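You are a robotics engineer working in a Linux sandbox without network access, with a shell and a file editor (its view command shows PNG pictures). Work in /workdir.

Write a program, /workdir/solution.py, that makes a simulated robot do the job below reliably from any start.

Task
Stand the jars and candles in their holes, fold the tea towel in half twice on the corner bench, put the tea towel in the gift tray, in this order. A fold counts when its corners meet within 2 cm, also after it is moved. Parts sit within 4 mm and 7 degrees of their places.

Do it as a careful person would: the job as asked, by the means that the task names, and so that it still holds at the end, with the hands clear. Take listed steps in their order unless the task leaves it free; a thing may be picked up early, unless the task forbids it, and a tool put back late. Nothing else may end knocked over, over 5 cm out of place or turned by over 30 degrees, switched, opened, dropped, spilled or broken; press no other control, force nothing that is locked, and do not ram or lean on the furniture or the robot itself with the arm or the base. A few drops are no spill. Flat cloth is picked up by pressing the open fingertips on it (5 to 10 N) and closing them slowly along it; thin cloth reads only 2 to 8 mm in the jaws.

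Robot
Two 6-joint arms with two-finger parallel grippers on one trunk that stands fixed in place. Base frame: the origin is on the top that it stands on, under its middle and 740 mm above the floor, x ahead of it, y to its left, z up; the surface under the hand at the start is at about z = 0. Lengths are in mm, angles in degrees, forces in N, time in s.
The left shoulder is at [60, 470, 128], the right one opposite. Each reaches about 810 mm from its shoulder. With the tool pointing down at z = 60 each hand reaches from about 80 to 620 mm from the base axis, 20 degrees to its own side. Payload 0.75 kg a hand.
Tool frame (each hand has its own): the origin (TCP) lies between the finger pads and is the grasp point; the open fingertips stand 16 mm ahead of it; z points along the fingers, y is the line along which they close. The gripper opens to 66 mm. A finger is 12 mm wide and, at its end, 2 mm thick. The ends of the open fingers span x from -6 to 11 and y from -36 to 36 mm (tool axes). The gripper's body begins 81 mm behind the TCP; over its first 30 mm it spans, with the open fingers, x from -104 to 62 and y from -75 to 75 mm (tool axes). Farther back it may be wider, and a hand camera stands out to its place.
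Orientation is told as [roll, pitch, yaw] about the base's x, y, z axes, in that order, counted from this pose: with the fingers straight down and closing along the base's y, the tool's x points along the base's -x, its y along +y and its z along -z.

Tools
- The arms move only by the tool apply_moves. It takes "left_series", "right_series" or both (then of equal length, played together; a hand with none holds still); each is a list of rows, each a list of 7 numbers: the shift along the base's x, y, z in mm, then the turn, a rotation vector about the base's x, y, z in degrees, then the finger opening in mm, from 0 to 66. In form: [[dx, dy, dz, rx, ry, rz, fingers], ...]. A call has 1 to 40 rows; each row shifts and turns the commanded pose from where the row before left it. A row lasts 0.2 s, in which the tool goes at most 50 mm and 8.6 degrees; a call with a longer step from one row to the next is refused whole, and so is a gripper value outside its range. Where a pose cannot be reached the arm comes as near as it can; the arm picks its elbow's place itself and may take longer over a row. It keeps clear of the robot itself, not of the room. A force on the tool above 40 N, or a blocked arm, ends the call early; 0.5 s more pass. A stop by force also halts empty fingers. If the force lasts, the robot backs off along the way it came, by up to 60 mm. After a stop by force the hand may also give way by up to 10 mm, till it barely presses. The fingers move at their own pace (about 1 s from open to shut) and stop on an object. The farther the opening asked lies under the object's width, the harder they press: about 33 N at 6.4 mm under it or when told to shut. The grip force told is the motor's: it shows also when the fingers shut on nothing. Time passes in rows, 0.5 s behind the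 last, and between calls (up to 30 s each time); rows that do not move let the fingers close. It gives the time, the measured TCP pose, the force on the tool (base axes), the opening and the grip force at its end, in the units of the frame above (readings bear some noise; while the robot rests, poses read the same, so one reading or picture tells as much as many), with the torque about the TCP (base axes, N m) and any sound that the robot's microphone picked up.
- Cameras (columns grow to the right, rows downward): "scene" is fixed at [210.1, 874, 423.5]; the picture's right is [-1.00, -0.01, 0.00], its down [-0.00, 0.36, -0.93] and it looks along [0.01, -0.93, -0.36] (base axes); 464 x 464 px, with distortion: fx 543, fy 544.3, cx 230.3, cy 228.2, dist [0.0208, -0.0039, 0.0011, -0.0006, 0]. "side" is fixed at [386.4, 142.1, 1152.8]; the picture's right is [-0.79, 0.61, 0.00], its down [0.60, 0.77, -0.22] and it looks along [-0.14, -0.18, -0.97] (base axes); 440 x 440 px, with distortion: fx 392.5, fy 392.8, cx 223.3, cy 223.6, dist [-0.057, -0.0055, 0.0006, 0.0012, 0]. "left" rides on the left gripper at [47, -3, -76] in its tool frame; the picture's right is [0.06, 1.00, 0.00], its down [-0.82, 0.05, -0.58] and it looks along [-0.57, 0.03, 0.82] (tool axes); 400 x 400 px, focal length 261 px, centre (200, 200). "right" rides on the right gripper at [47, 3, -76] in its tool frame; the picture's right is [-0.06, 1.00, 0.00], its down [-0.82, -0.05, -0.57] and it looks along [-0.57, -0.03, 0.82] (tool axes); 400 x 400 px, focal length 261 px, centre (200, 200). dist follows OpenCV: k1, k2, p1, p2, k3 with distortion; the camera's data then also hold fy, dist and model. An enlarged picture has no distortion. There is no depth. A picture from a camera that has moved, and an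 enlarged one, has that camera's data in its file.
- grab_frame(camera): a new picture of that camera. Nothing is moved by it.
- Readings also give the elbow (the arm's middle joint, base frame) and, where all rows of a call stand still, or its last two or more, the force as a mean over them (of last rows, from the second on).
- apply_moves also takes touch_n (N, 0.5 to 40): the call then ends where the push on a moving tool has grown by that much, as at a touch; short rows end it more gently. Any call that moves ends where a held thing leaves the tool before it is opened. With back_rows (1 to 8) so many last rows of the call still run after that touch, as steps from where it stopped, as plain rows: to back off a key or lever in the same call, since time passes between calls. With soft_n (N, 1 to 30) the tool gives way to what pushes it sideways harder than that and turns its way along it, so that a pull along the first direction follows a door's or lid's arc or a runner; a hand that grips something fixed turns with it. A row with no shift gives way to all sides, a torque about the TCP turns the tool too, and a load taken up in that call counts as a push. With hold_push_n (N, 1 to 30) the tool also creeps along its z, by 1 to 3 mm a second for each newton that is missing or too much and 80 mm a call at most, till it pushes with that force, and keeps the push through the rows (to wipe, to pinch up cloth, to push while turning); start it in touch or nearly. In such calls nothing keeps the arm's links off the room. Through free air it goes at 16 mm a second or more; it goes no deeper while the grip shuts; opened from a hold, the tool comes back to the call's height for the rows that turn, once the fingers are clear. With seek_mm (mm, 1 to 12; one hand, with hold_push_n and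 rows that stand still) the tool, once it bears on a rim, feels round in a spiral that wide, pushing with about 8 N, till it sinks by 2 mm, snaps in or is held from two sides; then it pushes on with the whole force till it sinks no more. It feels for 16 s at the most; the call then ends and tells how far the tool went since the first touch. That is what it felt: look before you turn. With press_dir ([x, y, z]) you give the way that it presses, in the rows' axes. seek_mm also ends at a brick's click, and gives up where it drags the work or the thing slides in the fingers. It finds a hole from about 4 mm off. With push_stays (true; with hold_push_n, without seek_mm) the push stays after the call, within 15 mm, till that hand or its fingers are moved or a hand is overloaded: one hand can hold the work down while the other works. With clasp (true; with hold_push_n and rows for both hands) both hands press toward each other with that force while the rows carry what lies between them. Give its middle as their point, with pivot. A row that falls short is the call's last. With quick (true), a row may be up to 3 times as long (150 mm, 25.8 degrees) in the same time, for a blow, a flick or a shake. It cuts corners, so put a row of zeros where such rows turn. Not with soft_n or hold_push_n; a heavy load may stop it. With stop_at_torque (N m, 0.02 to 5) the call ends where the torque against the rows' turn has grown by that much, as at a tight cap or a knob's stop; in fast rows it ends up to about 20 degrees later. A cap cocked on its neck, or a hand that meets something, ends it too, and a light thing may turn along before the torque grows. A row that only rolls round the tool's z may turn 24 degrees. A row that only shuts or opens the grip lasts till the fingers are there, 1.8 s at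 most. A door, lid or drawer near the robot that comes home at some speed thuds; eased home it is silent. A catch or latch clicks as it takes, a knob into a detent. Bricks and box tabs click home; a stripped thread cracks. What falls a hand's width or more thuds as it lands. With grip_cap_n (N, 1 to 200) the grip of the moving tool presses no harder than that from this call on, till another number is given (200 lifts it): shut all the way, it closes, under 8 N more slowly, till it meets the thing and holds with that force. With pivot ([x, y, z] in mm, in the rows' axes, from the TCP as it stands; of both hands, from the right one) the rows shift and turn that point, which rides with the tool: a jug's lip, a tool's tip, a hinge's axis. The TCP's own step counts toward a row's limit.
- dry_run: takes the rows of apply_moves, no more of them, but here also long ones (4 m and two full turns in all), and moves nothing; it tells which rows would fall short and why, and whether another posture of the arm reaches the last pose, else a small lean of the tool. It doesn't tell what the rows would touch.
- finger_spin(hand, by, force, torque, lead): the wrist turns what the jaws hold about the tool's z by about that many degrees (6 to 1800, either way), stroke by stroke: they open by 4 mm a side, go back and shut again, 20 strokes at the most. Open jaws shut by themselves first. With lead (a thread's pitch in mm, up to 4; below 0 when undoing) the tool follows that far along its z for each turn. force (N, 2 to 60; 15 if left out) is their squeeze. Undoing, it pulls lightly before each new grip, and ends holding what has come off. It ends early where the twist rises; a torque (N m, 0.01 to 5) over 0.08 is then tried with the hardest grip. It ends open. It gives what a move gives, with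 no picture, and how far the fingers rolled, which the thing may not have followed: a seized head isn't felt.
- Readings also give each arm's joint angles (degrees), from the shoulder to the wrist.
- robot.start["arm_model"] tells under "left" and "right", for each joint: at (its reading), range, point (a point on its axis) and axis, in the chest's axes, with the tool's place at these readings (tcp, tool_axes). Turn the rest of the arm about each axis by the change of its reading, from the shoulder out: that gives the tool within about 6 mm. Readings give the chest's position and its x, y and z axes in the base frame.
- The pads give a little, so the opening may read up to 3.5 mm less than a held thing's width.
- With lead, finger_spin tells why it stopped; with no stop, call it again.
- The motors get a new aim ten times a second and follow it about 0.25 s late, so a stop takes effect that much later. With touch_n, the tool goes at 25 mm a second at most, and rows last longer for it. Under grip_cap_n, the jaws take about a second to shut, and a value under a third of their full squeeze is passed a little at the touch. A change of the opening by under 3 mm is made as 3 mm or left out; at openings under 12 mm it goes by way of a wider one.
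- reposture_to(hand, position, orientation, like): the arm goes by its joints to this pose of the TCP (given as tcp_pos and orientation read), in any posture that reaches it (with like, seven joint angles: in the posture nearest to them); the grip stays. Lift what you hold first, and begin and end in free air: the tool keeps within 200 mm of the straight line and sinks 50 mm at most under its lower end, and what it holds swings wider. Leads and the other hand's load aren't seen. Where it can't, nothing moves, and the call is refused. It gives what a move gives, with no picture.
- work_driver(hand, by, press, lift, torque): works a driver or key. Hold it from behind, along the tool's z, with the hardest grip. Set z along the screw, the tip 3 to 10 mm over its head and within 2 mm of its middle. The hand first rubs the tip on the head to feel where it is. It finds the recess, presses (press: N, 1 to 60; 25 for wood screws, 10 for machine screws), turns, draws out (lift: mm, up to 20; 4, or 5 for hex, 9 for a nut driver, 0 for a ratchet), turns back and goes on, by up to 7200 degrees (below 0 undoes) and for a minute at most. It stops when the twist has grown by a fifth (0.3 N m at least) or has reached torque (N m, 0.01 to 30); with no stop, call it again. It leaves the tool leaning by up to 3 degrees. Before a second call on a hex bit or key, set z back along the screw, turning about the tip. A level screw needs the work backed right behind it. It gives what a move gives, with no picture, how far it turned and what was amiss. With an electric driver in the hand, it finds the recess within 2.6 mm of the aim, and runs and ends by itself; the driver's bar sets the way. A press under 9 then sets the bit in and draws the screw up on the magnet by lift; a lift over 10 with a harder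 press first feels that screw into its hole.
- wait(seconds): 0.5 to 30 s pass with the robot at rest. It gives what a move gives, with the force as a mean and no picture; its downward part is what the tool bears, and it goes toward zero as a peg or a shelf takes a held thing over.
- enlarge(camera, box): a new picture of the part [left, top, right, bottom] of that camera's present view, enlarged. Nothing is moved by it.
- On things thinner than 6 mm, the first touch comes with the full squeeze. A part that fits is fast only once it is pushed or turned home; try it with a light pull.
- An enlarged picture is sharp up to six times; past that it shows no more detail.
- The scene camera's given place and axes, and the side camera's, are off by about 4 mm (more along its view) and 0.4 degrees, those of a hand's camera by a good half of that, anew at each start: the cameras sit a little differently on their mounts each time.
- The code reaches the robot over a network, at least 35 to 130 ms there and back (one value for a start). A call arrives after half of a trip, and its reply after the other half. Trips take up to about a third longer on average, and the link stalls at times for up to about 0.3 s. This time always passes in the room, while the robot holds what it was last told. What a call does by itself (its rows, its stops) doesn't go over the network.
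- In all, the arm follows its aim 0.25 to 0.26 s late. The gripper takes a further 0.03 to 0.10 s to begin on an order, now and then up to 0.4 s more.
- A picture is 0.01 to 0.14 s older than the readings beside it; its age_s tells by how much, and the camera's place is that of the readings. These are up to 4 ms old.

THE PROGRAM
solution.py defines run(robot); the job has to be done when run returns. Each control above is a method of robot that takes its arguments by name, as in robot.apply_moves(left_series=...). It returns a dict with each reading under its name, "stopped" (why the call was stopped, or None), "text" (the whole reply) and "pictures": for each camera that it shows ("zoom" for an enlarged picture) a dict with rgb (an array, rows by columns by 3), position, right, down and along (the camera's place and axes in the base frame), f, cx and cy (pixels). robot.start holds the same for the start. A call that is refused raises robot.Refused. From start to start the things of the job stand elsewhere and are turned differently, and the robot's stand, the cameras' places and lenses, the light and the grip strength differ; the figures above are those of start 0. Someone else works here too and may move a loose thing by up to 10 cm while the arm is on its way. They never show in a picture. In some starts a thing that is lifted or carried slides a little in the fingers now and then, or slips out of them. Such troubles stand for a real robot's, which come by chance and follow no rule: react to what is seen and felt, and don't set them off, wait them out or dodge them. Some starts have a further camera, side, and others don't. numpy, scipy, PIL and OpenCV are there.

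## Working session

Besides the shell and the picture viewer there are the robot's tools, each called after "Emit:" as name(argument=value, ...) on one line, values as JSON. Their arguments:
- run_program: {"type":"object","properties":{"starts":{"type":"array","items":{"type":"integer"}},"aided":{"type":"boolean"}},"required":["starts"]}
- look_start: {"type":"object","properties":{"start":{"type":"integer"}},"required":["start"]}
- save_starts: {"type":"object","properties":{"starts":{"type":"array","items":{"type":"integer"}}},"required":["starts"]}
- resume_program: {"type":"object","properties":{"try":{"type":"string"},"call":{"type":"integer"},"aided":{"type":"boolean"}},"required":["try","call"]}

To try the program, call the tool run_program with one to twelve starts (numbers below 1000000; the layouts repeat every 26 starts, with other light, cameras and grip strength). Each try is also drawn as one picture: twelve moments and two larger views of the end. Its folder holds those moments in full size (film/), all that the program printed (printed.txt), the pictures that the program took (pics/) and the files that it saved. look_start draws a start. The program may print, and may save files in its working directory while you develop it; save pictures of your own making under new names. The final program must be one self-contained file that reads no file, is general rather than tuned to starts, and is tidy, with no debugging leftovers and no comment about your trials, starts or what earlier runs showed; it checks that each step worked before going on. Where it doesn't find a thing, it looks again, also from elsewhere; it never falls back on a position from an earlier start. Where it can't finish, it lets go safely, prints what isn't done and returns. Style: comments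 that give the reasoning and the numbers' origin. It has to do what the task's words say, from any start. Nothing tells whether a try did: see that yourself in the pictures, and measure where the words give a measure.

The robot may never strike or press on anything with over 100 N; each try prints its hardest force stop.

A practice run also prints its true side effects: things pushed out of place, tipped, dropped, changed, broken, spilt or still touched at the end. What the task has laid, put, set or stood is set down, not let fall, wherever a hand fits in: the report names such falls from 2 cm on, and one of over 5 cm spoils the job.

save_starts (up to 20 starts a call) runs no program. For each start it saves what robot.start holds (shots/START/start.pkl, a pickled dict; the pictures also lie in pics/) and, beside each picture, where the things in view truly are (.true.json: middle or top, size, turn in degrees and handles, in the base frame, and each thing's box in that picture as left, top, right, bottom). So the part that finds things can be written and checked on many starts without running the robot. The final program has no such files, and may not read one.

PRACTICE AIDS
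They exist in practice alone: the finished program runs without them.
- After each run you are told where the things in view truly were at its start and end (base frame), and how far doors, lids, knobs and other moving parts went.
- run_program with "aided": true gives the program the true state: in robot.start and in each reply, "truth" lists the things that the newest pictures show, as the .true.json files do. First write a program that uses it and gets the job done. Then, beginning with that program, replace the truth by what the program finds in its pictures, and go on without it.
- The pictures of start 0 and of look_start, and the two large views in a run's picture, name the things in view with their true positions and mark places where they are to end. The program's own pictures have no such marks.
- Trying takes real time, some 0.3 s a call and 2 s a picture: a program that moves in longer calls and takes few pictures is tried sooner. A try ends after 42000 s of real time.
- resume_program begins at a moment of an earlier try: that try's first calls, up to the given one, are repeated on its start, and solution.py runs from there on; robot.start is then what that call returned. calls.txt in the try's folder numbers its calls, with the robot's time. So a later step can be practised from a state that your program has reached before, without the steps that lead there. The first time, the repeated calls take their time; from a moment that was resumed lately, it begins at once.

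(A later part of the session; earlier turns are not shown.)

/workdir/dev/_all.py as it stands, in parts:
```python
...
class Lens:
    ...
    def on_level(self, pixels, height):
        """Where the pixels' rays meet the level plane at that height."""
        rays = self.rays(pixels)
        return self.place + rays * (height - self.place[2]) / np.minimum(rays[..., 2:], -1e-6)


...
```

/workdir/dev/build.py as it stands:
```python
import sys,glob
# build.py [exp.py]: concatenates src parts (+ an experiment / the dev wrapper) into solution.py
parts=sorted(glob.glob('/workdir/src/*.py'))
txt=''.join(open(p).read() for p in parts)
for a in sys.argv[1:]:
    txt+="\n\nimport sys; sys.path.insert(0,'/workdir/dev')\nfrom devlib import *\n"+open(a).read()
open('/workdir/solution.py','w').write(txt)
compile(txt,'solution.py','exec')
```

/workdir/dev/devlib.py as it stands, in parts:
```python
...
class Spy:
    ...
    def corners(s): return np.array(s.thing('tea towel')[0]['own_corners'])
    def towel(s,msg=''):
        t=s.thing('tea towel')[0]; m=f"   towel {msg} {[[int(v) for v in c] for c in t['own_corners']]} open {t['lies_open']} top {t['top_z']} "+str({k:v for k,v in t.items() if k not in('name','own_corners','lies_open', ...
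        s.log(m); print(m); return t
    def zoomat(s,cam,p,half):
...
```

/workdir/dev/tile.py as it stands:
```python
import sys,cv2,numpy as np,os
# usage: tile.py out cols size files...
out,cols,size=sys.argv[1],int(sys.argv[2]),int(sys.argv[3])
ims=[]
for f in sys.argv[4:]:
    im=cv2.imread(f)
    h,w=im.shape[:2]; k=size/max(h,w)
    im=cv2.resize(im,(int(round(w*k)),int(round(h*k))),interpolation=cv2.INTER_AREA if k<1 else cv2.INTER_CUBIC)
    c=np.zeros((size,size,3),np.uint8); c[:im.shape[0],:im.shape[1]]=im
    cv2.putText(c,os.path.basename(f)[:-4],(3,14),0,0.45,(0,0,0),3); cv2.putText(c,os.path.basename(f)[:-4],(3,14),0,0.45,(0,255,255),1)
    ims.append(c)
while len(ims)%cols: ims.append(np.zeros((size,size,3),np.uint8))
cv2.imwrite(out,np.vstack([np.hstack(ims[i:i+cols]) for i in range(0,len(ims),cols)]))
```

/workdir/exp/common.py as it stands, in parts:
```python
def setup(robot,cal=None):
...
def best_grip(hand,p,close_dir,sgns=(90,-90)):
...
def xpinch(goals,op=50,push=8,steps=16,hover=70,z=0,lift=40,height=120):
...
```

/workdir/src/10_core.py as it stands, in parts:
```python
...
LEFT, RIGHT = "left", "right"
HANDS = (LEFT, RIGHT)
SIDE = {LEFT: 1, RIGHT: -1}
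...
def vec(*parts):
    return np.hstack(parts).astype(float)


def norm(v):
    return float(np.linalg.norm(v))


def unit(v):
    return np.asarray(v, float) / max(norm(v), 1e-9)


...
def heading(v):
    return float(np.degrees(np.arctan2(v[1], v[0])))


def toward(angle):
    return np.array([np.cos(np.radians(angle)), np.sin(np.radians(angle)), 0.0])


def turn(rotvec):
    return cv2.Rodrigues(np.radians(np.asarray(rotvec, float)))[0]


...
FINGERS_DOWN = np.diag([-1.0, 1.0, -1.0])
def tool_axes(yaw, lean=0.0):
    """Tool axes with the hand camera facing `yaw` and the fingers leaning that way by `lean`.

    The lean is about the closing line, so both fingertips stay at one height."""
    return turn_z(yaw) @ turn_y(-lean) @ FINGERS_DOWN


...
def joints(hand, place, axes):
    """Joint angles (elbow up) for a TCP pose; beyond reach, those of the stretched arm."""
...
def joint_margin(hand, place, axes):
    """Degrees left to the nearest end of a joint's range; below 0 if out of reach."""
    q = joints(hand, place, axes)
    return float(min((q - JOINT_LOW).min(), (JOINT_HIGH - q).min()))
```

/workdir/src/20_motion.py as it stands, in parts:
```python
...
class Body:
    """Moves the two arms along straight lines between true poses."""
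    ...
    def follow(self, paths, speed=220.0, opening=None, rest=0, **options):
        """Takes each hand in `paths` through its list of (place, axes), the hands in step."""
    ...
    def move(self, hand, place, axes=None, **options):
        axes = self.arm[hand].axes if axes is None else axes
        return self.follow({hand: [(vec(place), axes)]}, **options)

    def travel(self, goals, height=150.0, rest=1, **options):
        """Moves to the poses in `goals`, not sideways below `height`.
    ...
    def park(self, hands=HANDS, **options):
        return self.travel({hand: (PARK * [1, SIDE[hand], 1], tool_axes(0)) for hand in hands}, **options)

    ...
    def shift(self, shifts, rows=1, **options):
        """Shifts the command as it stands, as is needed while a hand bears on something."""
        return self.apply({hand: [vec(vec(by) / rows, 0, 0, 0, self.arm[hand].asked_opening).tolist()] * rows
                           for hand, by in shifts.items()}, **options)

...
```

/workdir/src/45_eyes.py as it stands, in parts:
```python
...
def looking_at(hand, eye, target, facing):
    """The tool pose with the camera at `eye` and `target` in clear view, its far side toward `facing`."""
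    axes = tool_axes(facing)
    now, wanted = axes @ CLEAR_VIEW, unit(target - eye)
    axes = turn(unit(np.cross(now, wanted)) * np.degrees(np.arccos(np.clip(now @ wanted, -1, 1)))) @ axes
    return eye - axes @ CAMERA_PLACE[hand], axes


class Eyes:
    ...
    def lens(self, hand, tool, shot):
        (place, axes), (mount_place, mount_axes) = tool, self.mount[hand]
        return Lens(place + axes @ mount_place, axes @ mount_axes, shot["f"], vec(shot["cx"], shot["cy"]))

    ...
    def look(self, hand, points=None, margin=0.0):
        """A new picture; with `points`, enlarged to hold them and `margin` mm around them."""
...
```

View /workdir/viz/a.png

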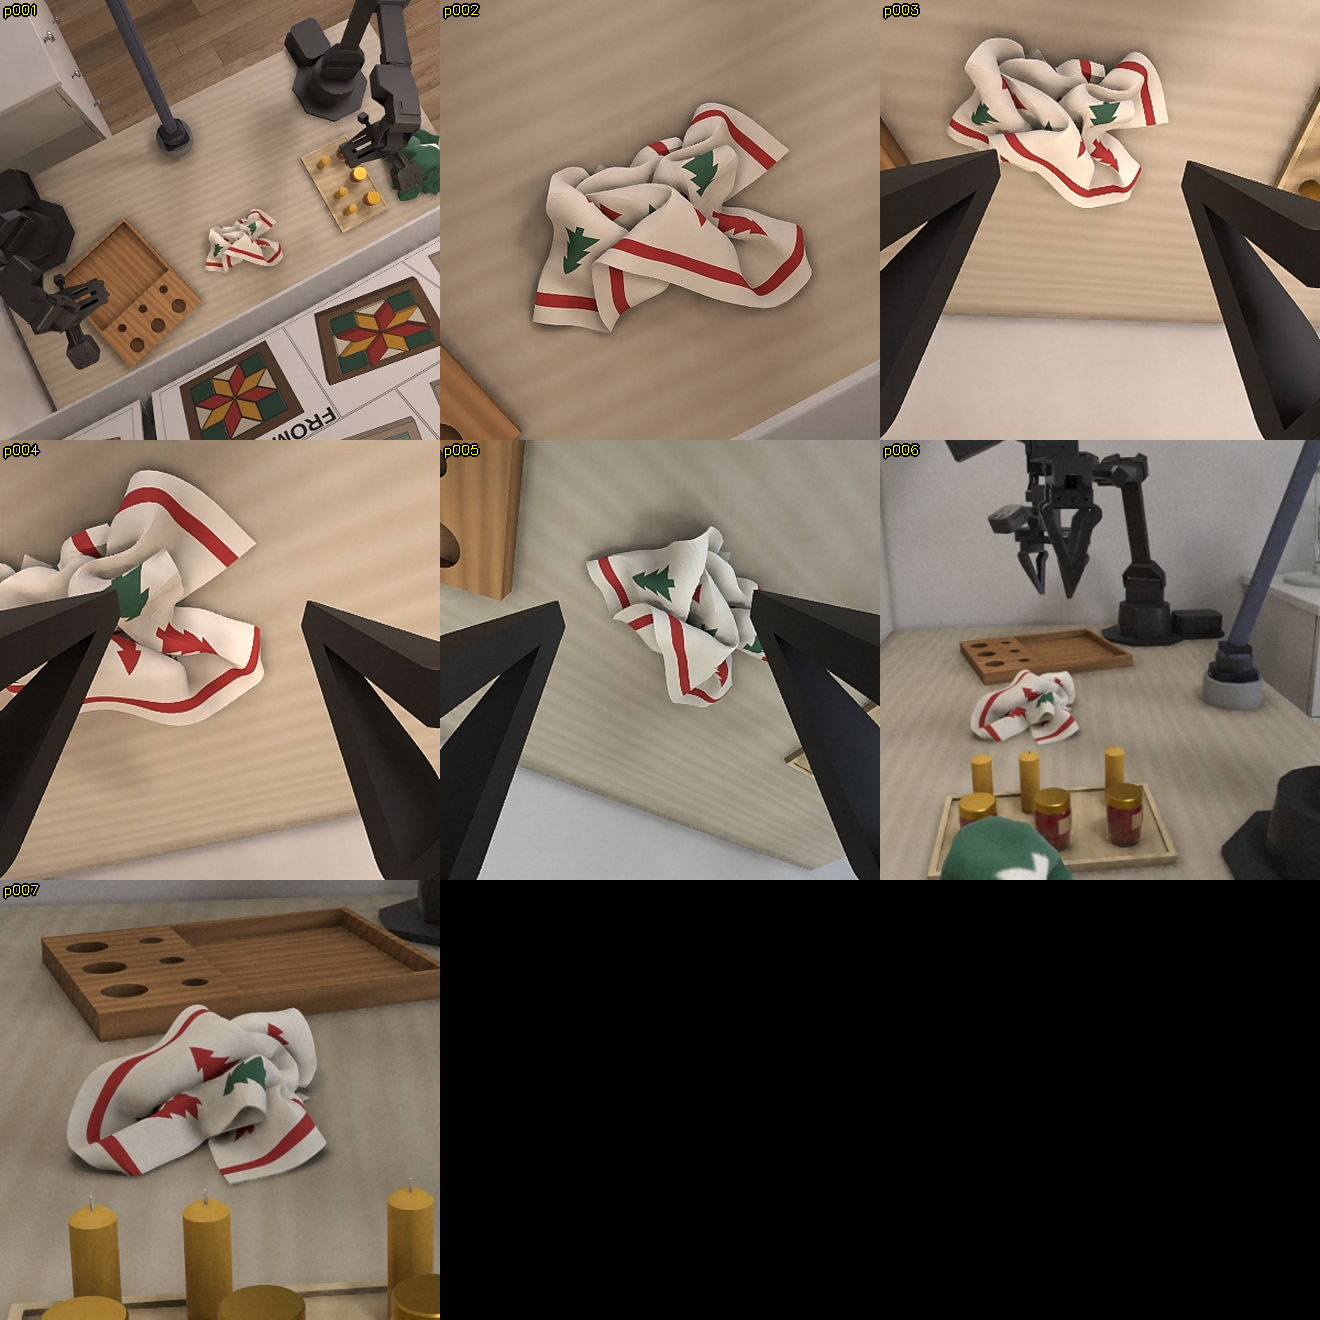

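```bash
cd /workdir && cat > exp/e1.py <<'E'
def run(robot):
    setup(robot,'010_start2')
    c=S.corners()[0]+vec(-3,2,0); d=-130; p=c+36*toward(d)
    xpinch({LEFT:(p,best_grip(LEFT,p,d))},op=50); S.towel()
    e.look(LEFT)
    b.follow({LEFT:[(vec(330,100,200),tool_axes(-40,10)),(vec(400,30,480),tool_axes(-50,65))]},rest=3); S.towel('hang'); S.zoomat('scene',(400,30,250),280)
    b.travel({RIGHT:looking_at(RIGHT,vec(250,-280,330),vec(400,30,220),60)}); e.look(RIGHT)
    b.follow({LEFT:[(vec(400,30,440),tool_axes(-50,60)),(vec(330,30,300),tool_axes(-50,40)),(vec(180,60,60),tool_axes(-70,10))]},rest=3,speed=120); S.towel('drag'); S.zoomat('side',(340,30,0),260)
    b.travel({RIGHT:looking_at(RIGHT,vec(330,-150,330),vec(340,30,0),90)}); e.look(RIGHT)
E
python3 dev/build.py exp/common.py exp/e1.py
```

```text
(no output)
```

Emit:
resume_program(try="runs/010_start2", call=24, aided=true)

```text
start 2: the program ran to its end; ended at 76 s after 18 calls; force stops 0; side effects: tea towel is still touched; picture: runs/012_start2/film.png
truly, at the start (base frame, mm): gift tray middle [317.0, -305.0, 12.0], turned -74.0 degrees; jam jar middle [256.0, 394.0, 33.0], turned -90.0 degrees; jam jar middle [330.0, 394.0, 33.0], turned -90.0 degrees; jam jar middle [404.0, 394.0, 33.0], turned -90.0 degrees; beeswax candle middle [256.0, 326.0, 41.0], turned -90.0 degrees; beeswax candle middle [352.0, 326.0, 41.0], turned -94.0 degrees; beeswax candle middle [404.0, 326.0, 41.0], turned -90.0 degrees; tea towel middle [339.0, 25.0, 21.0], its own corners [[338.0, 142.0, 2.0], [279.0, 7.0, 2.0], [370.0, -80.0, 1.0], [404.0, 107.0, 1.0]], 23% lying open; corner bench top [300.0, 28.0, 0.0], turned -90.0 degrees; gift tray top [262.0, -320.0, 6.0], turned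 -74.0 degrees; plywood goods board middle [330.0, 362.0, 5.0], turned -90.0 degrees
truly, at the end (base frame, mm): gift tray middle [317.0, -305.0, 12.0], turned -74.0 degrees; jam jar middle [256.0, 394.0, 33.0], turned -90.0 degrees; jam jar middle [330.0, 394.0, 33.0], turned -90.0 degrees; jam jar middle [404.0, 394.0, 33.0], turned -90.0 degrees; beeswax candle middle [256.0, 326.0, 41.0], turned -90.0 degrees; beeswax candle middle [352.0, 326.0, 41.0], turned -94.0 degrees; beeswax candle middle [404.0, 326.0, 41.0], turned -90.0 degrees; tea towel middle [290.0, 19.0, 16.0], its own corners [[196.0, 76.0, 41.0], [319.0, 28.0, 1.0], [418.0, -30.0, 2.0], [326.0, 22.0, 12.0]], 31% lying open; corner bench top [300.0, 28.0, 0.0], turned -90.0 degrees; gift tray top [262.0, -320.0, 6.0], turned -74.0 degrees; plywood goods board middle [330.0, 362.0, 5.0], turned -90.0 degrees
pinch left aim [311.9 116.4] down [316.  111.5   1.4] shut [315.1 109.8   1.4] roll -0.5 -0.5 8.6 4.3
  lifted [(array([313.3, 112.2,  46.5]), 2.3, 33.2)]
   towel  [[329, 129, 45], [279, 8, 2], [369, -81, 1], [411, 112, 1]] open 0.23 top 72.0 
   towel hang [[434, 21, 479], [396, -14, 164], [391, -29, 89], [455, 22, 311]] open 0.09 top 508.0 
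   towel drag [[196, 76, 42], [319, 28, 1], [418, -30, 2], [326, 22, 12]] open 0.31 top 67.0
```

```bash
cd /workdir && python3 dev/tile.py viz/a.png 4 330 runs/012_start2/p0*.png; cat runs/012_start2/calls.txt | tail -18 | cut -c1-80
```

```text
25 47.8 s apply_moves
26 49.4 s apply_moves
27 50.5 s apply_moves
28 51.5 s apply_moves
29 53.3 s apply_moves
30 59.2 s apply_moves
31 61.0 s apply_moves
32 61.1 s grab_frame
33 64.6 s apply_moves
34 64.7 s grab_frame
35 64.8 s enlarge
36 68.0 s apply_moves
37 68.1 s grab_frame
38 73.6 s apply_moves
39 73.7 s grab_frame
40 73.8 s enlarge
41 76.1 s apply_moves
42 76.2 s grab_frame
```

View /workdir/viz/a.png

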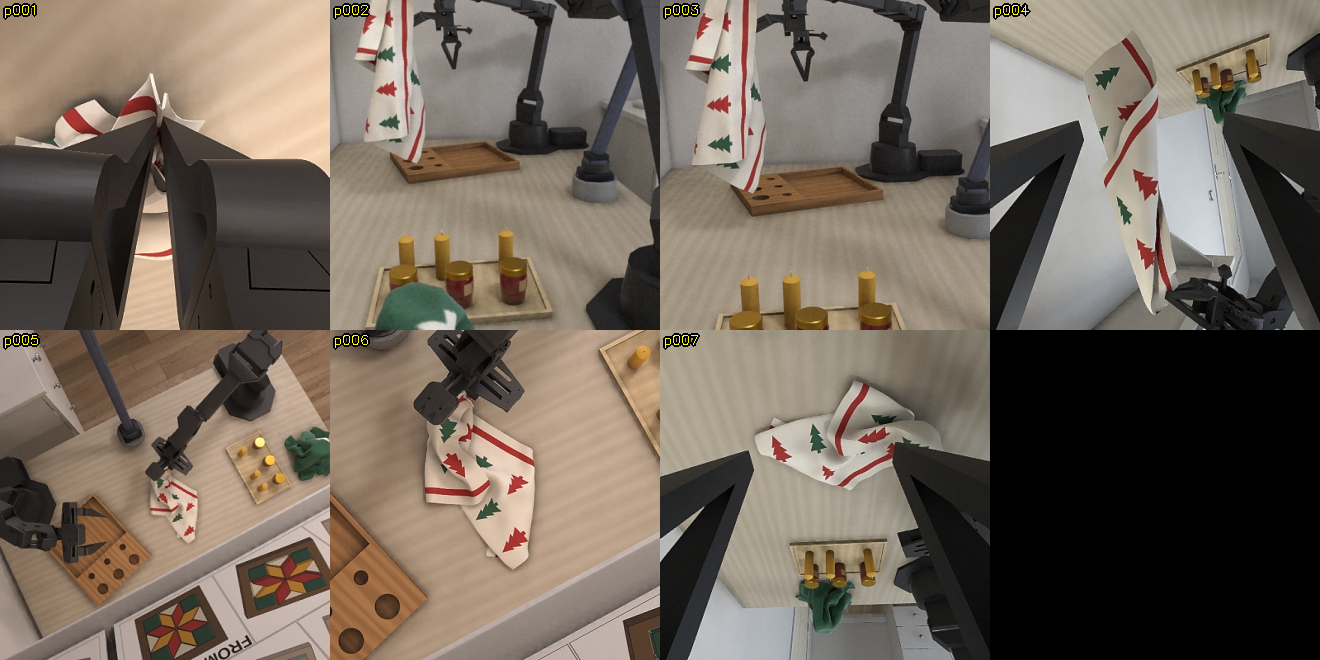

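```bash
cd /workdir && cat > exp/e1.py <<'E'
def run(robot):
    setup(robot,'010_start2')
    A=tool_axes(-50,55)
    b.follow({LEFT:[(vec(440,20,420),tool_axes(-50,60))]},rest=3); S.towel('hang')
    b.follow({LEFT:[(vec(380,35,380),A),(vec(280,70,310),tool_axes(-55,45)),(vec(200,110,270),tool_axes(-65,30))]},rest=2,speed=120); S.towel('drag'); S.zoomat('side',(340,30,0),260);S.zoomat('scene',(340,30,100),200)
    b.travel({RIGHT:looking_at(RIGHT,vec(330,-100,230),vec(380,20,0),50)}); e.look(RIGHT)
E
python3 dev/build.py exp/common.py exp/e1.py
```

```text
(no output)
```

Emit:
resume_program(try="runs/012_start2", call=33, aided=true)

```text
start 2: the program ran to its end; ended at 73 s after 8 calls; force stops 0; side effects: tea towel is still touched; picture: runs/013_start2/film.png
truly, at the start (base frame, mm): gift tray middle [317.0, -305.0, 12.0], turned -74.0 degrees; jam jar middle [256.0, 394.0, 33.0], turned -90.0 degrees; jam jar middle [330.0, 394.0, 33.0], turned -90.0 degrees; jam jar middle [404.0, 394.0, 33.0], turned -90.0 degrees; beeswax candle middle [256.0, 326.0, 41.0], turned -90.0 degrees; beeswax candle middle [352.0, 326.0, 41.0], turned -94.0 degrees; beeswax candle middle [404.0, 326.0, 41.0], turned -90.0 degrees; tea towel middle [339.0, 25.0, 21.0], its own corners [[338.0, 142.0, 2.0], [279.0, 7.0, 2.0], [370.0, -80.0, 1.0], [404.0, 107.0, 1.0]], 23% lying open; corner bench top [300.0, 28.0, 0.0], turned -90.0 degrees; gift tray top [262.0, -320.0, 6.0], turned -74.0 degrees; plywood goods board middle [330.0, 362.0, 5.0], turned -90.0 degrees
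truly, at the end (base frame, mm): gift tray middle [317.0, -305.0, 12.0], turned -74.0 degrees; jam jar middle [256.0, 394.0, 33.0], turned -90.0 degrees; jam jar middle [330.0, 394.0, 33.0], turned -90.0 degrees; jam jar middle [404.0, 394.0, 33.0], turned -90.0 degrees; beeswax candle middle [256.0, 326.0, 41.0], turned -90.0 degrees; beeswax candle middle [352.0, 326.0, 41.0], turned -94.0 degrees; beeswax candle middle [404.0, 326.0, 41.0], turned -90.0 degrees; tea towel middle [263.0, 71.0, 95.0], its own corners [[221.0, 113.0, 258.0], [283.0, 19.0, 1.0], [409.0, -13.0, 3.0], [261.0, 122.0, 74.0]], 21% lying open; corner bench top [300.0, 28.0, 0.0], turned -90.0 degrees; gift tray top [262.0, -320.0, 6.0], turned -74.0 degrees; plywood goods board middle [330.0, 362.0, 5.0], turned -90.0 degrees
   towel hang [[468, 22, 395], [421, -29, 79], [440, -39, 1], [487, 16, 222]] open 0.09 top 425.0 
   towel drag [[222, 113, 258], [283, 19, 1], [409, -13, 3], [261, 122, 75]] open 0.21 top 286.0
```

```bash
cd /workdir && cat > dev/v.sh <<'E'
#!/bin/bash
# v.sh cols size [glob]: montage of the newest run's pictures
d=$(ls -d /workdir/runs/* | tail -1); echo $d
python3 /workdir/dev/tile.py /workdir/viz/a.png ${1:-3} ${2:-400} $d/${3:-p[0-9]*.png}
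tail -1 $d/calls.txt; grep -h TEXT $d/log.txt | cut -c1-220 | tail -5
E
chmod +x dev/v.sh; dev/v.sh 3 400 'p00[245].png'
```

```text
/workdir/runs/013_start2
41 73.2 s grab_frame
```

View /workdir/viz/a.png

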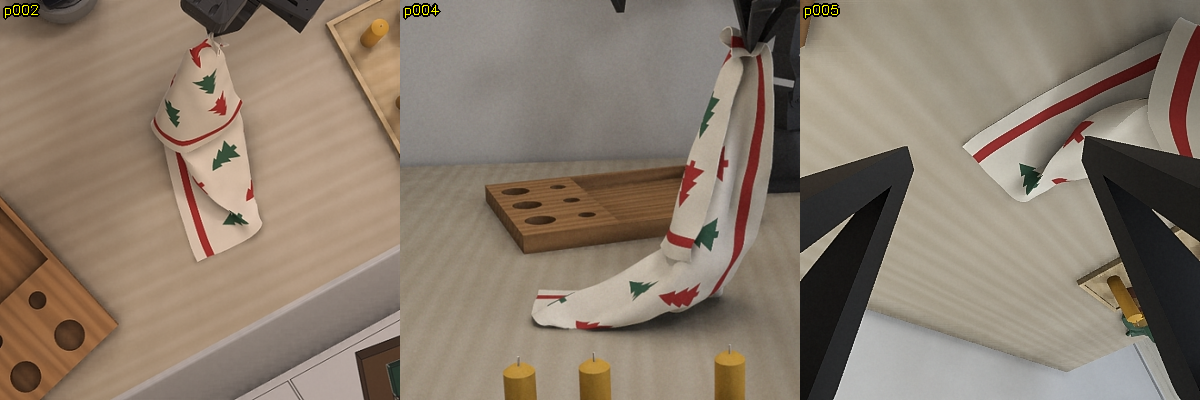

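```bash
cd /workdir && cat > exp/e1.py <<'E'
def run(robot):
    setup(robot,'010_start2')
    pic=e.look(RIGHT); c,a,s=pic.lens.on_level(np.array([[163,148],[300,55],[210,198]]),2)
    print(c,heading(a-c),heading(s-c))
    d=heading(unit(a-c)+unit(s-c)); p=c+36*toward(d)
    xpinch({RIGHT:(p,best_grip(RIGHT,p,d))},op=50,hover=50,height=100); S.towel(); print(joints(RIGHT,*R.pose), joints(LEFT,*L.pose))
    b.follow({LEFT:[(vec(200,150,260),tool_axes(-65,25))],RIGHT:[(vec(200,-130,260),tool_axes(65,25))]},rest=3); S.towel('hang'); S.zoomat('scene',(200,0,150),200)
    for i in range(8):
        b.shift({LEFT:(0,6,0),RIGHT:(0,-6,0)},rows=2); S.towel('%.0f %s %s %s %s'%(norm(L.place-R.place),L.force,R.force,L.opening,R.opening))
    S.zoomat('side',(200,0,150),200)
E
python3 dev/build.py exp/common.py exp/e1.py
```

```text
(no output)
```

Emit:
resume_program(try="runs/013_start2", call=41, aided=true)

```text
start 2: the program ran to its end; ended at 100 s after 21 calls; force stops 0; side effects: tea towel is still touched; picture: runs/014_start2/film.png
truly, at the start (base frame, mm): gift tray middle [317.0, -305.0, 12.0], turned -74.0 degrees; jam jar middle [256.0, 394.0, 33.0], turned -90.0 degrees; jam jar middle [330.0, 394.0, 33.0], turned -90.0 degrees; jam jar middle [404.0, 394.0, 33.0], turned -90.0 degrees; beeswax candle middle [256.0, 326.0, 41.0], turned -90.0 degrees; beeswax candle middle [352.0, 326.0, 41.0], turned -94.0 degrees; beeswax candle middle [404.0, 326.0, 41.0], turned -90.0 degrees; tea towel middle [339.0, 25.0, 21.0], its own corners [[338.0, 142.0, 2.0], [279.0, 7.0, 2.0], [370.0, -80.0, 1.0], [404.0, 107.0, 1.0]], 23% lying open; corner bench top [300.0, 28.0, 0.0], turned -90.0 degrees; gift tray top [262.0, -320.0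, 6.0], turned -74.0 degrees; plywood goods board middle [330.0, 362.0, 5.0], turned -90.0 degrees
truly, at the end (base frame, mm): gift tray middle [317.0, -305.0, 12.0], turned -74.0 degrees; jam jar middle [256.0, 394.0, 33.0], turned -90.0 degrees; jam jar middle [330.0, 394.0, 33.0], turned -90.0 degrees; jam jar middle [404.0, 394.0, 33.0], turned -90.0 degrees; beeswax candle middle [256.0, 326.0, 41.0], turned -90.0 degrees; beeswax candle middle [352.0, 326.0, 41.0], turned -94.0 degrees; beeswax candle middle [404.0, 326.0, 41.0], turned -90.0 degrees; tea towel middle [247.0, 133.0, 86.0], its own corners [[221.0, 209.0, 244.0], [249.0, 62.0, 1.0], [363.0, 3.0, 4.0], [268.0, 183.0, 57.0]], 24% lying open; corner bench top [300.0, 28.0, 0.0], turned -90.0 degrees; gift tray top [262.0, -320.0, 6.0], turned -74.0 degrees; plywood goods board middle [330.0, 362.0, 5.0], turned -90.0 degrees
[408.5  -9.1   2. ] 172.6239215640467 85.02071801174027
pinch right aim [385.9  19. ] down [390.2  27.1  10.5] shut [395.9  31.2   2.8] roll 0.9 1.1 0.0 25.6
  lifted [(array([392.9,  26.8,  43.2]), 0.0, 25.8)]
   towel  [[220, 115, 258], [277, 21, 1], [403, 0, 5], [257, 125, 73]] open 0.21 top 285.0 
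[56.6 54.7 34.2 -1.4 85.2 18.1] [ 70.6 -14.  100.8  -3.2  63.    6.4]
   towel hang [[221, 161, 242], [275, 23, 1], [401, -2, 4], [262, 147, 53]] open 0.24 top 269.0 
   towel 293 [ 1.9 -4.5  1.8] [1.9 5.1 1.2] 2.3 0.0 [[221, 166, 243], [271, 29, 1], [395, -3, 4], [264, 153, 54]] open 0.24 top 270.0 
   towel 305 [ 2.1 -4.5  2.5] [1.9 5.1 2.9] 2.3 0.0 [[221, 173, 243], [268, 33, 1], [391, -4, 4], [266, 157, 54]] open 0.23 top 270.0 
   towel 317 [ 0.8 -4.6  1.7] [1.8 5.2 1.8] 2.3 0.0 [[221, 179, 243], [265, 38, 1], [387, -4, 4], [268, 160, 55]] open 0.24 top 270.0 
   towel 328 [ 2.1 -4.5  1.9] [2.4 4.6 2.8] 2.3 0.0 [[220, 184, 244], [261, 43, 1], [381, -3, 4], [268, 165, 56]] open 0.24 top 271.0 
   towel 340 [ 1.8 -3.9  1.2] [1.7 5.4 2.8] 2.3 0.0 [[220, 190, 244], [258, 48, 1], [376, -2, 4], [268, 169, 56]] open 0.24 top 271.0 
   towel 353 [ 1.8 -3.7  2.5] [2.  4.3 2.9] 2.3 0.0 [[221, 196, 244], [255, 52, 1], [372, -1, 4], [268, 174, 56]] open 0.24 top 271.0 
   towel 365 [ 1.8 -5.   1.5] [1.9 5.4 1.6] 2.3 0.0 [[220, 202, 244], [251, 58, 1], [366, 1, 4], [268, 179, 57]] open 0.24 top 272.0 
   towel 377 [ 1.5 -5.   0.8] [1.5 4.6 3.2] 2.3 0.0 [[221, 208, 244], [249, 62, 1], [363, 3, 4], [268, 182, 57]] open 0.24 top 271.0
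```

```bash
cd /workdir && dev/v.sh 3 400 'p00[135].png'
```

```text
/workdir/runs/014_start2
62 100.1 s enlarge
```

View /workdir/viz/a.png

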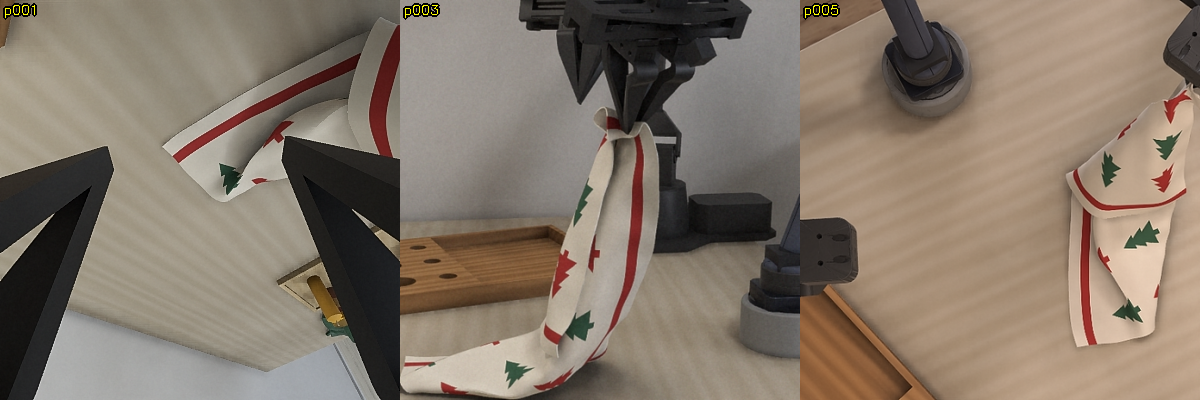

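```bash
cd /workdir && grep -v towel runs/014_start2/log.txt | cut -c1-260 | head -12;  grep -v towel runs/012_start2/log.txt | cut -c1-260 | head -9
```

```text
#1 pic 1 {'camera': 'right'} 
#2 t=75.0 apply right_=5 r [388.8, 22.3, 72.3] [-0.5, -7.3, 42.8] F[1.6, 1.8, 2.9] o49.9 g0.1
#3 t=76.4 apply right_=4 r [390.3, 19.9, 18.6] [-1.0, -5.7, 42.4] F[2.1, 5.1, 11.7] o49.9 g0.1
#4 t=77.4 apply right_=2 r [389.6, 18.8, 19.4] [-1.1, -5.4, 42.8] F[-3.1, -4.4, -1.5] o49.9 g0.0
#5 t=78.5 apply right_=2 r [390.8, 24.0, 28.9] [-0.3, -6.3, 42.7] F[-3.6, -5.8, -0.7] o49.9 g0.1
#6 t=80.3 apply right_=6 hold_p=8 r [394.6, 29.2, 26.7] [0.1, -8.0, 42.7] F[-1.3, 0.1, 2.1] o49.9 g0.1
#7 t=87.2 apply right_=18 hold_p=8 r [400.0, 33.0, 19.1] [0.3, -9.3, 42.2] F[-0.7, -0.8, 11.1] o0.0 g25.6
#8 t=88.5 apply right_=3 r [397.4, 29.0, 59.5] [-0.3, -7.3, 42.1] F[-7.0, -8.9, -1.8] o0.0 g25.8
#9 t=91.4 apply left_s=11 right_=11 l [199.7, 150.7, 267.0] [-0.5, -27.0, -65.3] F[1.6, -4.2, 1.4] o2.3 g33.5 | r [204.5, -127.2, 259.1] [-2.3, -25.4, 69.4] F[2.6, 4.1, 1.7] o0.0 g26.0
#10 pic 2 {'camera': 'scene'} 
#11 pic 3 {'camera': 'scene', 'box': [121, 54, 379, 312]} 
#12 t=92.7 apply left_s=2 right_=2 l [200.2, 156.6, 267.8] [-0.4, -26.9, -65.3] F[1.9, -4.5, 1.8] o2.3 g33.0 | r [203.8, -131.8, 259.4] [-2.5, -25.5, 70.0] F[1.9, 5.1, 1.2] o0.0 g25.6
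#1 t=47.8 apply left_s=9 l [317.9, 112.2, 91.8] [-1.2, -2.5, -40.1] F[0.3, -1.0, 2.9] o49.9 g0.0
#2 t=49.4 apply left_s=5 l [315.4, 111.6, 28.5] [-0.8, -1.2, -39.7] F[1.4, -1.5, 3.4] o49.9 g0.1
#3 t=50.5 apply left_s=2 l [315.2, 109.5, 26.2] [-0.8, -1.2, -40.0] F[-2.8, 4.2, 1.6] o49.9 g0.1
#4 t=51.5 apply left_s=2 l [316.7, 110.4, 26.3] [-0.8, -1.2, -39.8] F[-2.0, 2.5, -0.8] o49.9 g0.1
#5 t=53.3 apply left_s=6 hold_p=8 l [321.1, 105.1, 19.4] [-1.2, -2.7, -39.7] F[0.2, -0.9, 7.8] o49.9 g0.1
#6 t=59.2 apply left_s=18 hold_p=8 l [320.2, 103.4, 19.4] [-1.2, -2.8, -39.5] F[-0.5, -1.3, 5.3] o8.6 g4.3
   TEXT ['stopped in row 13 (left hand): the held thing left the tool; the commanded pose is now the measured one']
#7 t=61.0 apply left_s=3 l [318.5, 105.5, 64.6] [-0.7, -1.2, -39.7] F[-0.3, -0.5, -4.3] o2.3 g33.2
#8 pic 1 {'camera': 'left'} 
```

```bash
cd /workdir && cat > exp/e3.py <<'E'
def run(robot):
    global SPY
    S=SPY=Spy(robot); b=Body(S); R=b.arm[RIGHT]
    cmd=[R.read_place.copy(),FINGERS_DOWN.copy()]
    ap=b.apply
    def apply(series,**o):
        for r in series.get(RIGHT,[]): cmd[0]=cmd[0]+r[:3]; cmd[1]=turn(r[3:6])@cmd[1]
        return ap(series,**o)
    b.apply=apply
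    b.park([LEFT])
    def go(p,A,how='move',**k):
        if how=='move': b.move(RIGHT,p,A,**k)
        else: b.travel({RIGHT:(vec(p),A)},**k)
        S.log('  GO',how,k,'err',R.place-p,'cmd-q',np.round(joints(RIGHT,*cmd)-joints(RIGHT,*R.pose),2).tolist(),'play',R.play.round(2).tolist(),'q',joints(RIGHT,*R.pose).round(0))
    for x,y in ((390,20),(170,-20),(300,-250)):
        A=tool_axes(40)
        go((x,y,170),A,'travel')
        go((x,y,130),A,speed=100,rest=1)
        go((x,y,120),A,speed=50,rest=1)
        go((x,y,120),A,rest=4)
        go((x+4,y,120),A,rest=1)
        go((x,y,123),A,rest=1)
        go((x,y,160),A,rest=1)
        go((x,y,120),A,rest=1)
        go((x,y,100),A,rest=1,speed=25)
        go((x-30,y-30,100),A,rest=1)
        go((x,y,100),A,rest=1)
E
python3 dev/build.py exp/e3.py
```

```text
(no output)
```

Emit:
run_program(starts=[2])

```text
start 2: the program ran to its end; ended at 47 s after 34 calls; force stops 0; side effects: none; picture: runs/015_start2/film.png
truly, at the start (base frame, mm): gift tray middle [317.0, -305.0, 12.0], turned -74.0 degrees; jam jar middle [256.0, 394.0, 33.0], turned -90.0 degrees; jam jar middle [330.0, 394.0, 33.0], turned -90.0 degrees; jam jar middle [404.0, 394.0, 33.0], turned -90.0 degrees; beeswax candle middle [256.0, 326.0, 41.0], turned -90.0 degrees; beeswax candle middle [352.0, 326.0, 41.0], turned -94.0 degrees; beeswax candle middle [404.0, 326.0, 41.0], turned -90.0 degrees; tea towel middle [339.0, 25.0, 21.0], its own corners [[338.0, 142.0, 2.0], [279.0, 7.0, 2.0], [370.0, -80.0, 1.0], [404.0, 107.0, 1.0]], 23% lying open; corner bench top [300.0, 28.0, 0.0], turned -90.0 degrees; gift tray top [262.0, -320.0, 6.0], turned -74.0 degrees; plywood goods board middle [330.0, 362.0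, 5.0], turned -90.0 degrees
truly, at the end (base frame, mm): gift tray middle [317.0, -305.0, 12.0], turned -74.0 degrees; jam jar middle [256.0, 394.0, 33.0], turned -90.0 degrees; jam jar middle [330.0, 394.0, 33.0], turned -90.0 degrees; jam jar middle [404.0, 394.0, 33.0], turned -90.0 degrees; beeswax candle middle [256.0, 326.0, 41.0], turned -90.0 degrees; beeswax candle middle [352.0, 326.0, 41.0], turned -94.0 degrees; beeswax candle middle [404.0, 326.0, 41.0], turned -90.0 degrees; tea towel middle [339.0, 25.0, 21.0], its own corners [[338.0, 142.0, 2.0], [279.0, 7.0, 2.0], [370.0, -80.0, 1.0], [404.0, 106.0, 1.0]], 23% lying open; corner bench top [300.0, 28.0, 0.0], turned -90.0 degrees; gift tray top [262.0, -320.0, 6.0], turned -74.0 degrees; plywood goods board middle [330.0, 362.0, 5.0], turned -90.0 degrees; green t-shirt middle [379.0, 560.0, 35.0], its own corners (two of the hem, then the upper outer ends) [[281.0, 538.0, 2.0], [371.0, 525.0, 1.0], [450.0, 489.0, 1.0], [344.0, 658.0, 1.0]], the middle of its top edge [476.0, 599.0, 8.0], 22% lying open
```

```bash
cd /workdir && grep GO runs/015_start2/log.txt | sed "s/'//g; s/, /,/g"
```

```text
  GO travel {} err [-17.1 -24.4 -18.8] cmd-q [0.12,-1.0,1.6,-0.06,-1.33,-0.11] play [0.12,0.62,-0.3,0.1,-0.15,-0.15] q [ 56.  53.  19.   1. 108.  16.]
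  GO move {speed: 100,rest: 1} err [-11.1 -16.9  -3.7] cmd-q [0.2,-1.52,3.15,-0.4,-2.83,-0.07] play [0.12,0.62,-0.3,-0.1,-0.15,-0.15] q [ 56.  58.  15.   0. 108.  16.]
  GO move {speed: 50,rest: 1} err [ -7.9 -11.8  -4.9] cmd-q [0.16,-2.83,5.76,-0.27,-4.06,0.06] play [0.12,0.62,-0.3,-0.1,-0.15,-0.04] q [ 56.  60.  12.  -0. 108.  16.]
  GO move {rest: 4} err [ -7.8 -11.7  -5. ] cmd-q [-0.04,-3.14,6.32,0.05,-3.95,0.05] play [-0.04,0.62,-0.3,0.1,0.15,-0.04] q [ 56.  61.  11.  -0. 108.  16.]
  GO move {rest: 1} err [-10.1 -13.   -5. ] cmd-q [-0.17,-1.31,2.72,-0.11,-2.02,-0.27] play [-0.12,0.62,-0.3,0.1,0.15,-0.15] q [ 56.  59.  15.   0. 106.  16.]
  GO move {rest: 1} err [ -7.  -14.   -8.1] cmd-q [0.33,-0.47,0.44,-0.48,-0.75,0.15] play [0.12,0.62,-0.3,-0.1,0.15,0.15] q [ 56.  58.  16.   0. 106.  16.]
  GO move {rest: 1} err [-14.8 -22.2 -20.5] cmd-q [0.27,-0.88,-3.24,-0.25,1.1,0.03] play [0.12,-0.62,-0.3,-0.1,0.15,0.15] q [ 56.  57.  15.  -0. 110.  16.]
  GO move {rest: 1} err [ -8.3 -12.1  10.9] cmd-q [-0.0,-0.34,1.32,-0.0,-1.51,0.05] play [-0.12,0.62,-0.3,0.1,-0.15,-0.15] q [ 56.  57.  15.  -0. 106.  16.]
  GO move {rest: 1,speed: 25} err [-4.4 -6.9 -4.6] cmd-q [0.07,-0.12,0.5,-0.18,-0.75,0.08] play [-0.12,0.62,-0.3,0.1,-0.15,0.15] q [ 56.  61.  15.   0. 104.  16.]
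  GO move {rest: 1} err [  0.6  -1.8 -10.9] cmd-q [0.48,-2.65,1.27,-0.38,-1.4,0.63] play [0.12,-0.62,0.3,-0.1,-0.15,0.15] q [57. 45. 47.  0. 90. 16.]
  GO move {rest: 1} err [-7.1 -6.2  7.7] cmd-q [-0.09,-2.3,4.71,-0.15,-3.27,0.0] play [-0.12,0.62,-0.3,-0.09,0.15,-0.15] q [ 56.  59.  16.  -0. 104.  16.]
  GO travel {} err [-1.1  3.6 -3.8] cmd-q [-0.06,-2.08,1.06,-0.19,-0.85,0.31] play [0.12,-0.62,0.3,0.1,-0.15,0.15] q [77. 22. 71. -0. 87. 36.]
  GO move {speed: 100,rest: 1} err [ 2.4 -3.   0.8] cmd-q [0.03,-1.16,0.81,-0.08,-1.06,0.06] play [-0.12,0.04,0.3,0.1,-0.15,-0.15] q [76. 22. 79. -0. 80. 36.]
  GO move {speed: 50,rest: 1} err [0.1 0.1 6.2] cmd-q [0.23,0.06,1.01,0.03,-1.25,0.17] play [0.12,0.62,0.3,0.1,-0.15,-0.09] q [76. 22. 79. -0. 78. 36.]
  GO move {rest: 4} err [-0.1 -0.7  2.2] cmd-q [0.02,0.55,0.67,0.19,-1.01,0.33] play [-0.04,0.62,0.3,0.1,-0.15,0.07] q [76. 22. 80. -0. 78. 36.]
  GO move {rest: 1} err [-0.8 -1.6 -0.7] cmd-q [-0.03,0.45,0.1,0.0,-1.23,-0.11] play [-0.12,0.62,-0.3,0.1,0.15,-0.15] q [76. 23. 79.  0. 79. 36.]
  GO move {rest: 1} err [ 1.7  0.3 -2.6] cmd-q [0.48,-1.2,0.26,-0.39,-1.53,0.5] play [0.12,-0.62,-0.3,-0.1,-0.15,0.15] q [76. 23. 79.  0. 78. 36.]
  GO move {rest: 1} err [-0.2  1.3 -6.6] cmd-q [0.48,-1.96,0.15,-0.53,-0.89,0.78] play [0.12,-0.62,-0.3,-0.1,0.15,0.15] q [76. 22. 74.  0. 85. 36.]
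  GO move {rest: 1} err [-2.7  2.6  6.1] cmd-q [-0.19,-0.35,1.35,0.06,-1.21,-0.24] play [0.1,0.62,0.3,-0.1,-0.15,0.15] q [77. 22. 79. -1. 78. 37.]
  GO move {rest: 1,speed: 25} err [ 0.8 -2.5  3. ] cmd-q [-0.19,0.56,0.51,0.13,-0.79,-0.08] play [-0.12,0.62,0.3,0.1,-0.15,-0.15] q [76. 22. 83.  0. 74. 36.]
  GO move {rest: 1} err [-1.2 -0.3 -4.6] cmd-q [-0.11,-1.54,0.87,-0.07,-1.36,0.05] play [0.12,-0.62,0.3,-0.1,-0.15,0.15] q [79. 18. 92. -0. 72. 39.]
  GO move {rest: 1} err [-2.4 -3.   2.2] cmd-q [-0.53,0.86,-1.03,0.08,-0.35,-0.32] play [-0.12,0.62,-0.3,0.04,0.15,-0.15] q [76. 22. 83.  0. 74. 36.]
  GO travel {} err [6.3 2.1 5. ] cmd-q [0.41,-1.13,1.51,-0.12,-1.84,0.41] play [-0.12,-0.62,0.3,-0.1,-0.15,-0.15] q [ 42.  -4. 105.   1.  79.   2.]
  GO move {speed: 100,rest: 1} err [-2.8 -1.2  3.4] cmd-q [0.72,1.18,1.02,-0.54,-2.1,1.14] play [0.12,0.62,0.3,-0.1,-0.15,0.15] q [ 42.  -4. 113.   0.  71.   2.]
  GO move {speed: 50,rest: 1} err [-0.4  0.7 -1.3] cmd-q [0.39,1.22,0.71,-0.22,-1.63,0.41] play [0.12,0.62,0.3,-0.1,-0.15,0.15] q [ 43.  -3. 114.  -0.  68.   3.]
  GO move {rest: 4} err [-1.1 -0.3 -1.2] cmd-q [0.06,1.13,-0.09,-0.01,-1.29,0.41] play [-0.12,0.58,-0.3,0.1,0.15,-0.15] q [ 43.  -3. 114.   0.  68.   2.]
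  GO move {rest: 1} err [-0.5  0.7 -1.5] cmd-q [-0.08,0.86,-0.03,-0.06,-1.34,0.37] play [-0.12,0.62,-0.3,0.07,0.15,-0.15] q [ 42.  -2. 113.   0.  69.   2.]
  GO move {rest: 1} err [2.  0.1 0.1] cmd-q [0.45,-0.66,0.92,-0.22,-1.41,0.7] play [0.12,-0.62,0.3,0.02,0.15,0.15] q [ 42.  -2. 113.   0.  69.   2.]
  GO move {rest: 1} err [ 1.8  0.5 -0.4] cmd-q [0.6,-1.25,0.89,-0.35,-1.69,0.63] play [0.12,-0.62,-0.3,-0.1,0.15,0.15] q [ 42.  -4. 108.   0.  76.   3.]
  GO move {rest: 1} err [-1.1  0.1  3.1] cmd-q [0.43,0.94,1.07,-0.31,-1.72,0.62] play [0.12,0.62,0.3,-0.1,-0.15,-0.01] q [ 43.  -3. 114.  -0.  68.   2.]
  GO move {rest: 1,speed: 25} err [-1.8 -0.7 -1.3] cmd-q [0.07,1.22,0.47,-0.17,-1.4,0.37] play [-0.12,0.62,0.3,0.04,-0.15,0.15] q [ 43.  -1. 117.   0.  64.   3.]
  GO move {rest: 1} err [-0.4  2.3  0.5] cmd-q [-0.22,-0.43,1.12,-0.3,-2.04,0.04] play [-0.12,-0.62,0.3,0.04,-0.15,-0.15] q [ 42.  -8. 124.   0.  64.   2.]
  GO move {rest: 1} err [-1.1 -0.3 -0.7] cmd-q [-0.07,1.04,0.06,-0.44,-1.3,0.46] play [0.11,0.62,-0.3,-0.1,0.15,0.15] q [ 43.  -1. 117.  -0.  64.   2.]
```

```bash
cd /workdir && cat > exp/e3.py <<'E'
def run(robot):
    global JOINT_PLAY
    JOINT_PLAY=np.zeros(6)
    b=Body(robot); rng=np.random.default_rng(1); log=[]
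    ap=b.apply
    def apply(series,**o):
        r=ap(series,**o)
        log.append((series,{h:(b.arm[h].read_place,b.arm[h].read_axes,b.reply[h+'_joint angles'],b.arm[h].force) for h in HANDS},b.reply['text'].count('reach')+b.reply['text'].count('short'),r)); return r
    log.append(({}, {h:(b.arm[h].read_place,b.arm[h].read_axes,robot.start[h+'_joint angles'],b.arm[h].force) for h in HANDS},0,None))
    b.apply=apply
    for k in range(9):
        g={}
        for h in HANDS:
            while 1:
                far=(h==LEFT)==(k%2==0)
                p=vec(rng.uniform(150,440),SIDE[h]*(rng.uniform(-60,120) if far else rng.uniform(280,400)),rng.uniform(175,200)); A=tool_axes(rng.uniform(-60,60)-SIDE[h]*45,rng.uniform(0,25))
                if min(joint_margin(h,p+d,A) for d in 22*np.array([[1,1,1],[1,-1,1],[-1,1,1],[-1,-1,1]]))>2: break
            g[h]=(p,A)
        b.travel(g)
        for j in range(8):
            sc=rng.choice([2,5,15]); d=np.clip(rng.normal(size=3)*sc,-22,22)
            b.follow({h:[(p+d,A)] for h,(p,A) in g.items()},speed=rng.choice([25,100,220]),rest=int(rng.choice([1,1,3])))
    pickle.dump(log,open('servo.pkl','wb'))
E
python3 dev/build.py exp/e3.py
```

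```text
(no output)
```

Emit:
run_program(starts=[2,4], aided=true)

```text
start 2: the program ran to its end; ended at 128 s after 81 calls; force stops 0; side effects: none; picture: runs/016_start2/film.png
truly, at the start (base frame, mm): gift tray middle [317.0, -305.0, 12.0], turned -74.0 degrees; jam jar middle [256.0, 394.0, 33.0], turned -90.0 degrees; jam jar middle [330.0, 394.0, 33.0], turned -90.0 degrees; jam jar middle [404.0, 394.0, 33.0], turned -90.0 degrees; beeswax candle middle [256.0, 326.0, 41.0], turned -90.0 degrees; beeswax candle middle [352.0, 326.0, 41.0], turned -94.0 degrees; beeswax candle middle [404.0, 326.0, 41.0], turned -90.0 degrees; tea towel middle [339.0, 25.0, 21.0], its own corners [[338.0, 142.0, 2.0], [279.0, 7.0, 2.0], [370.0, -80.0, 1.0], [404.0, 107.0, 1.0]], 23% lying open; corner bench top [300.0, 28.0, 0.0], turned -90.0 degrees; gift tray top [262.0, -320.0, 6.0], turned -74.0 degrees; plywood goods board middle [330.0, 362.0, 5.0], turned -90.0 degrees
truly, at the end (base frame, mm): gift tray middle [317.0, -305.0, 12.0], turned -74.0 degrees; jam jar middle [256.0, 394.0, 33.0], turned -90.0 degrees; jam jar middle [330.0, 394.0, 33.0], turned -90.0 degrees; jam jar middle [404.0, 394.0, 33.0], turned -90.0 degrees; beeswax candle middle [256.0, 326.0, 41.0], turned -90.0 degrees; beeswax candle middle [352.0, 326.0, 41.0], turned -94.0 degrees; beeswax candle middle [404.0, 326.0, 41.0], turned -90.0 degrees; tea towel middle [339.0, 25.0, 21.0], its own corners [[338.0, 142.0, 2.0], [279.0, 7.0, 2.0], [370.0, -80.0, 1.0], [404.0, 107.0, 1.0]], 23% lying open; corner bench top [300.0, 28.0, 0.0], turned -90.0 degrees; gift tray top [262.0, -320.0, 6.0], turned -74.0 degrees; plywood goods board middle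 [330.0, 362.0, 5.0], turned -90.0 degrees

start 4: the program ran to its end; ended at 124 s after 81 calls; force stops 0; side effects: none; picture: runs/016_start4/film.png
truly, at the start (base frame, mm): gift tray middle [346.0, -276.0, 12.0], turned -30.0 degrees; jam jar middle [306.0, 314.0, 33.0], turned -88.0 degrees; jam jar middle [380.0, 317.0, 33.0], turned -88.0 degrees; jam jar middle [470.0, 308.0, 33.0], turned 18.0 degrees; beeswax candle middle [325.0, 258.0, 41.0], turned -3.0 degrees; beeswax candle middle [382.0, 249.0, 41.0], turned -88.0 degrees; beeswax candle middle [386.0, 195.0, 35.0], turned 107.0 degrees; tea towel middle [403.0, -7.0, 23.0], its own corners [[418.0, 100.0, 2.0], [356.0, -30.0, 1.0], [433.0, -119.0, 1.0], [487.0, 58.0, 1.0]], 24% lying open; corner bench top [350.0, -72.0, 0.0], turned -90.0 degrees; gift tray top [317.0, -325.0, 6.0], turned -30.0 degrees; plywood goods board middle [381.0, 285.0, 5.0], turned -88.0 degrees; green t-shirt middle [429.0, 460.0, 35.0], its own corners (two of the hem, then the upper outer ends) [[331.0, 438.0, 2.0], [421.0, 425.0, 1.0], [500.0, 389.0, 1.0], [394.0, 558.0, 1.0]], the middle of its top edge [526.0, 499.0, 8.0], 22% lying open
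truly, at the end (base frame, mm): gift tray middle [346.0, -276.0, 12.0], turned -30.0 degrees; jam jar middle [306.0, 314.0, 33.0], turned -88.0 degrees; jam jar middle [380.0, 317.0, 33.0], turned -88.0 degrees; jam jar middle [470.0, 308.0, 33.0], turned 18.0 degrees; beeswax candle middle [325.0, 258.0, 41.0], turned -3.0 degrees; beeswax candle middle [382.0, 249.0, 41.0], turned -88.0 degrees; beeswax candle middle [386.0, 195.0, 35.0], turned 107.0 degrees; tea towel middle [403.0, -7.0, 23.0], its own corners [[418.0, 100.0, 2.0], [356.0, -30.0, 1.0], [433.0, -119.0, 1.0], [487.0, 58.0, 1.0]], 24% lying open; corner bench top [350.0, -72.0, 0.0], turned -90.0 degrees; gift tray top [317.0, -325.0, 6.0], turned -30.0 degrees; plywood goods board middle [381.0, 285.0, 5.0], turned -88.0 degrees
```

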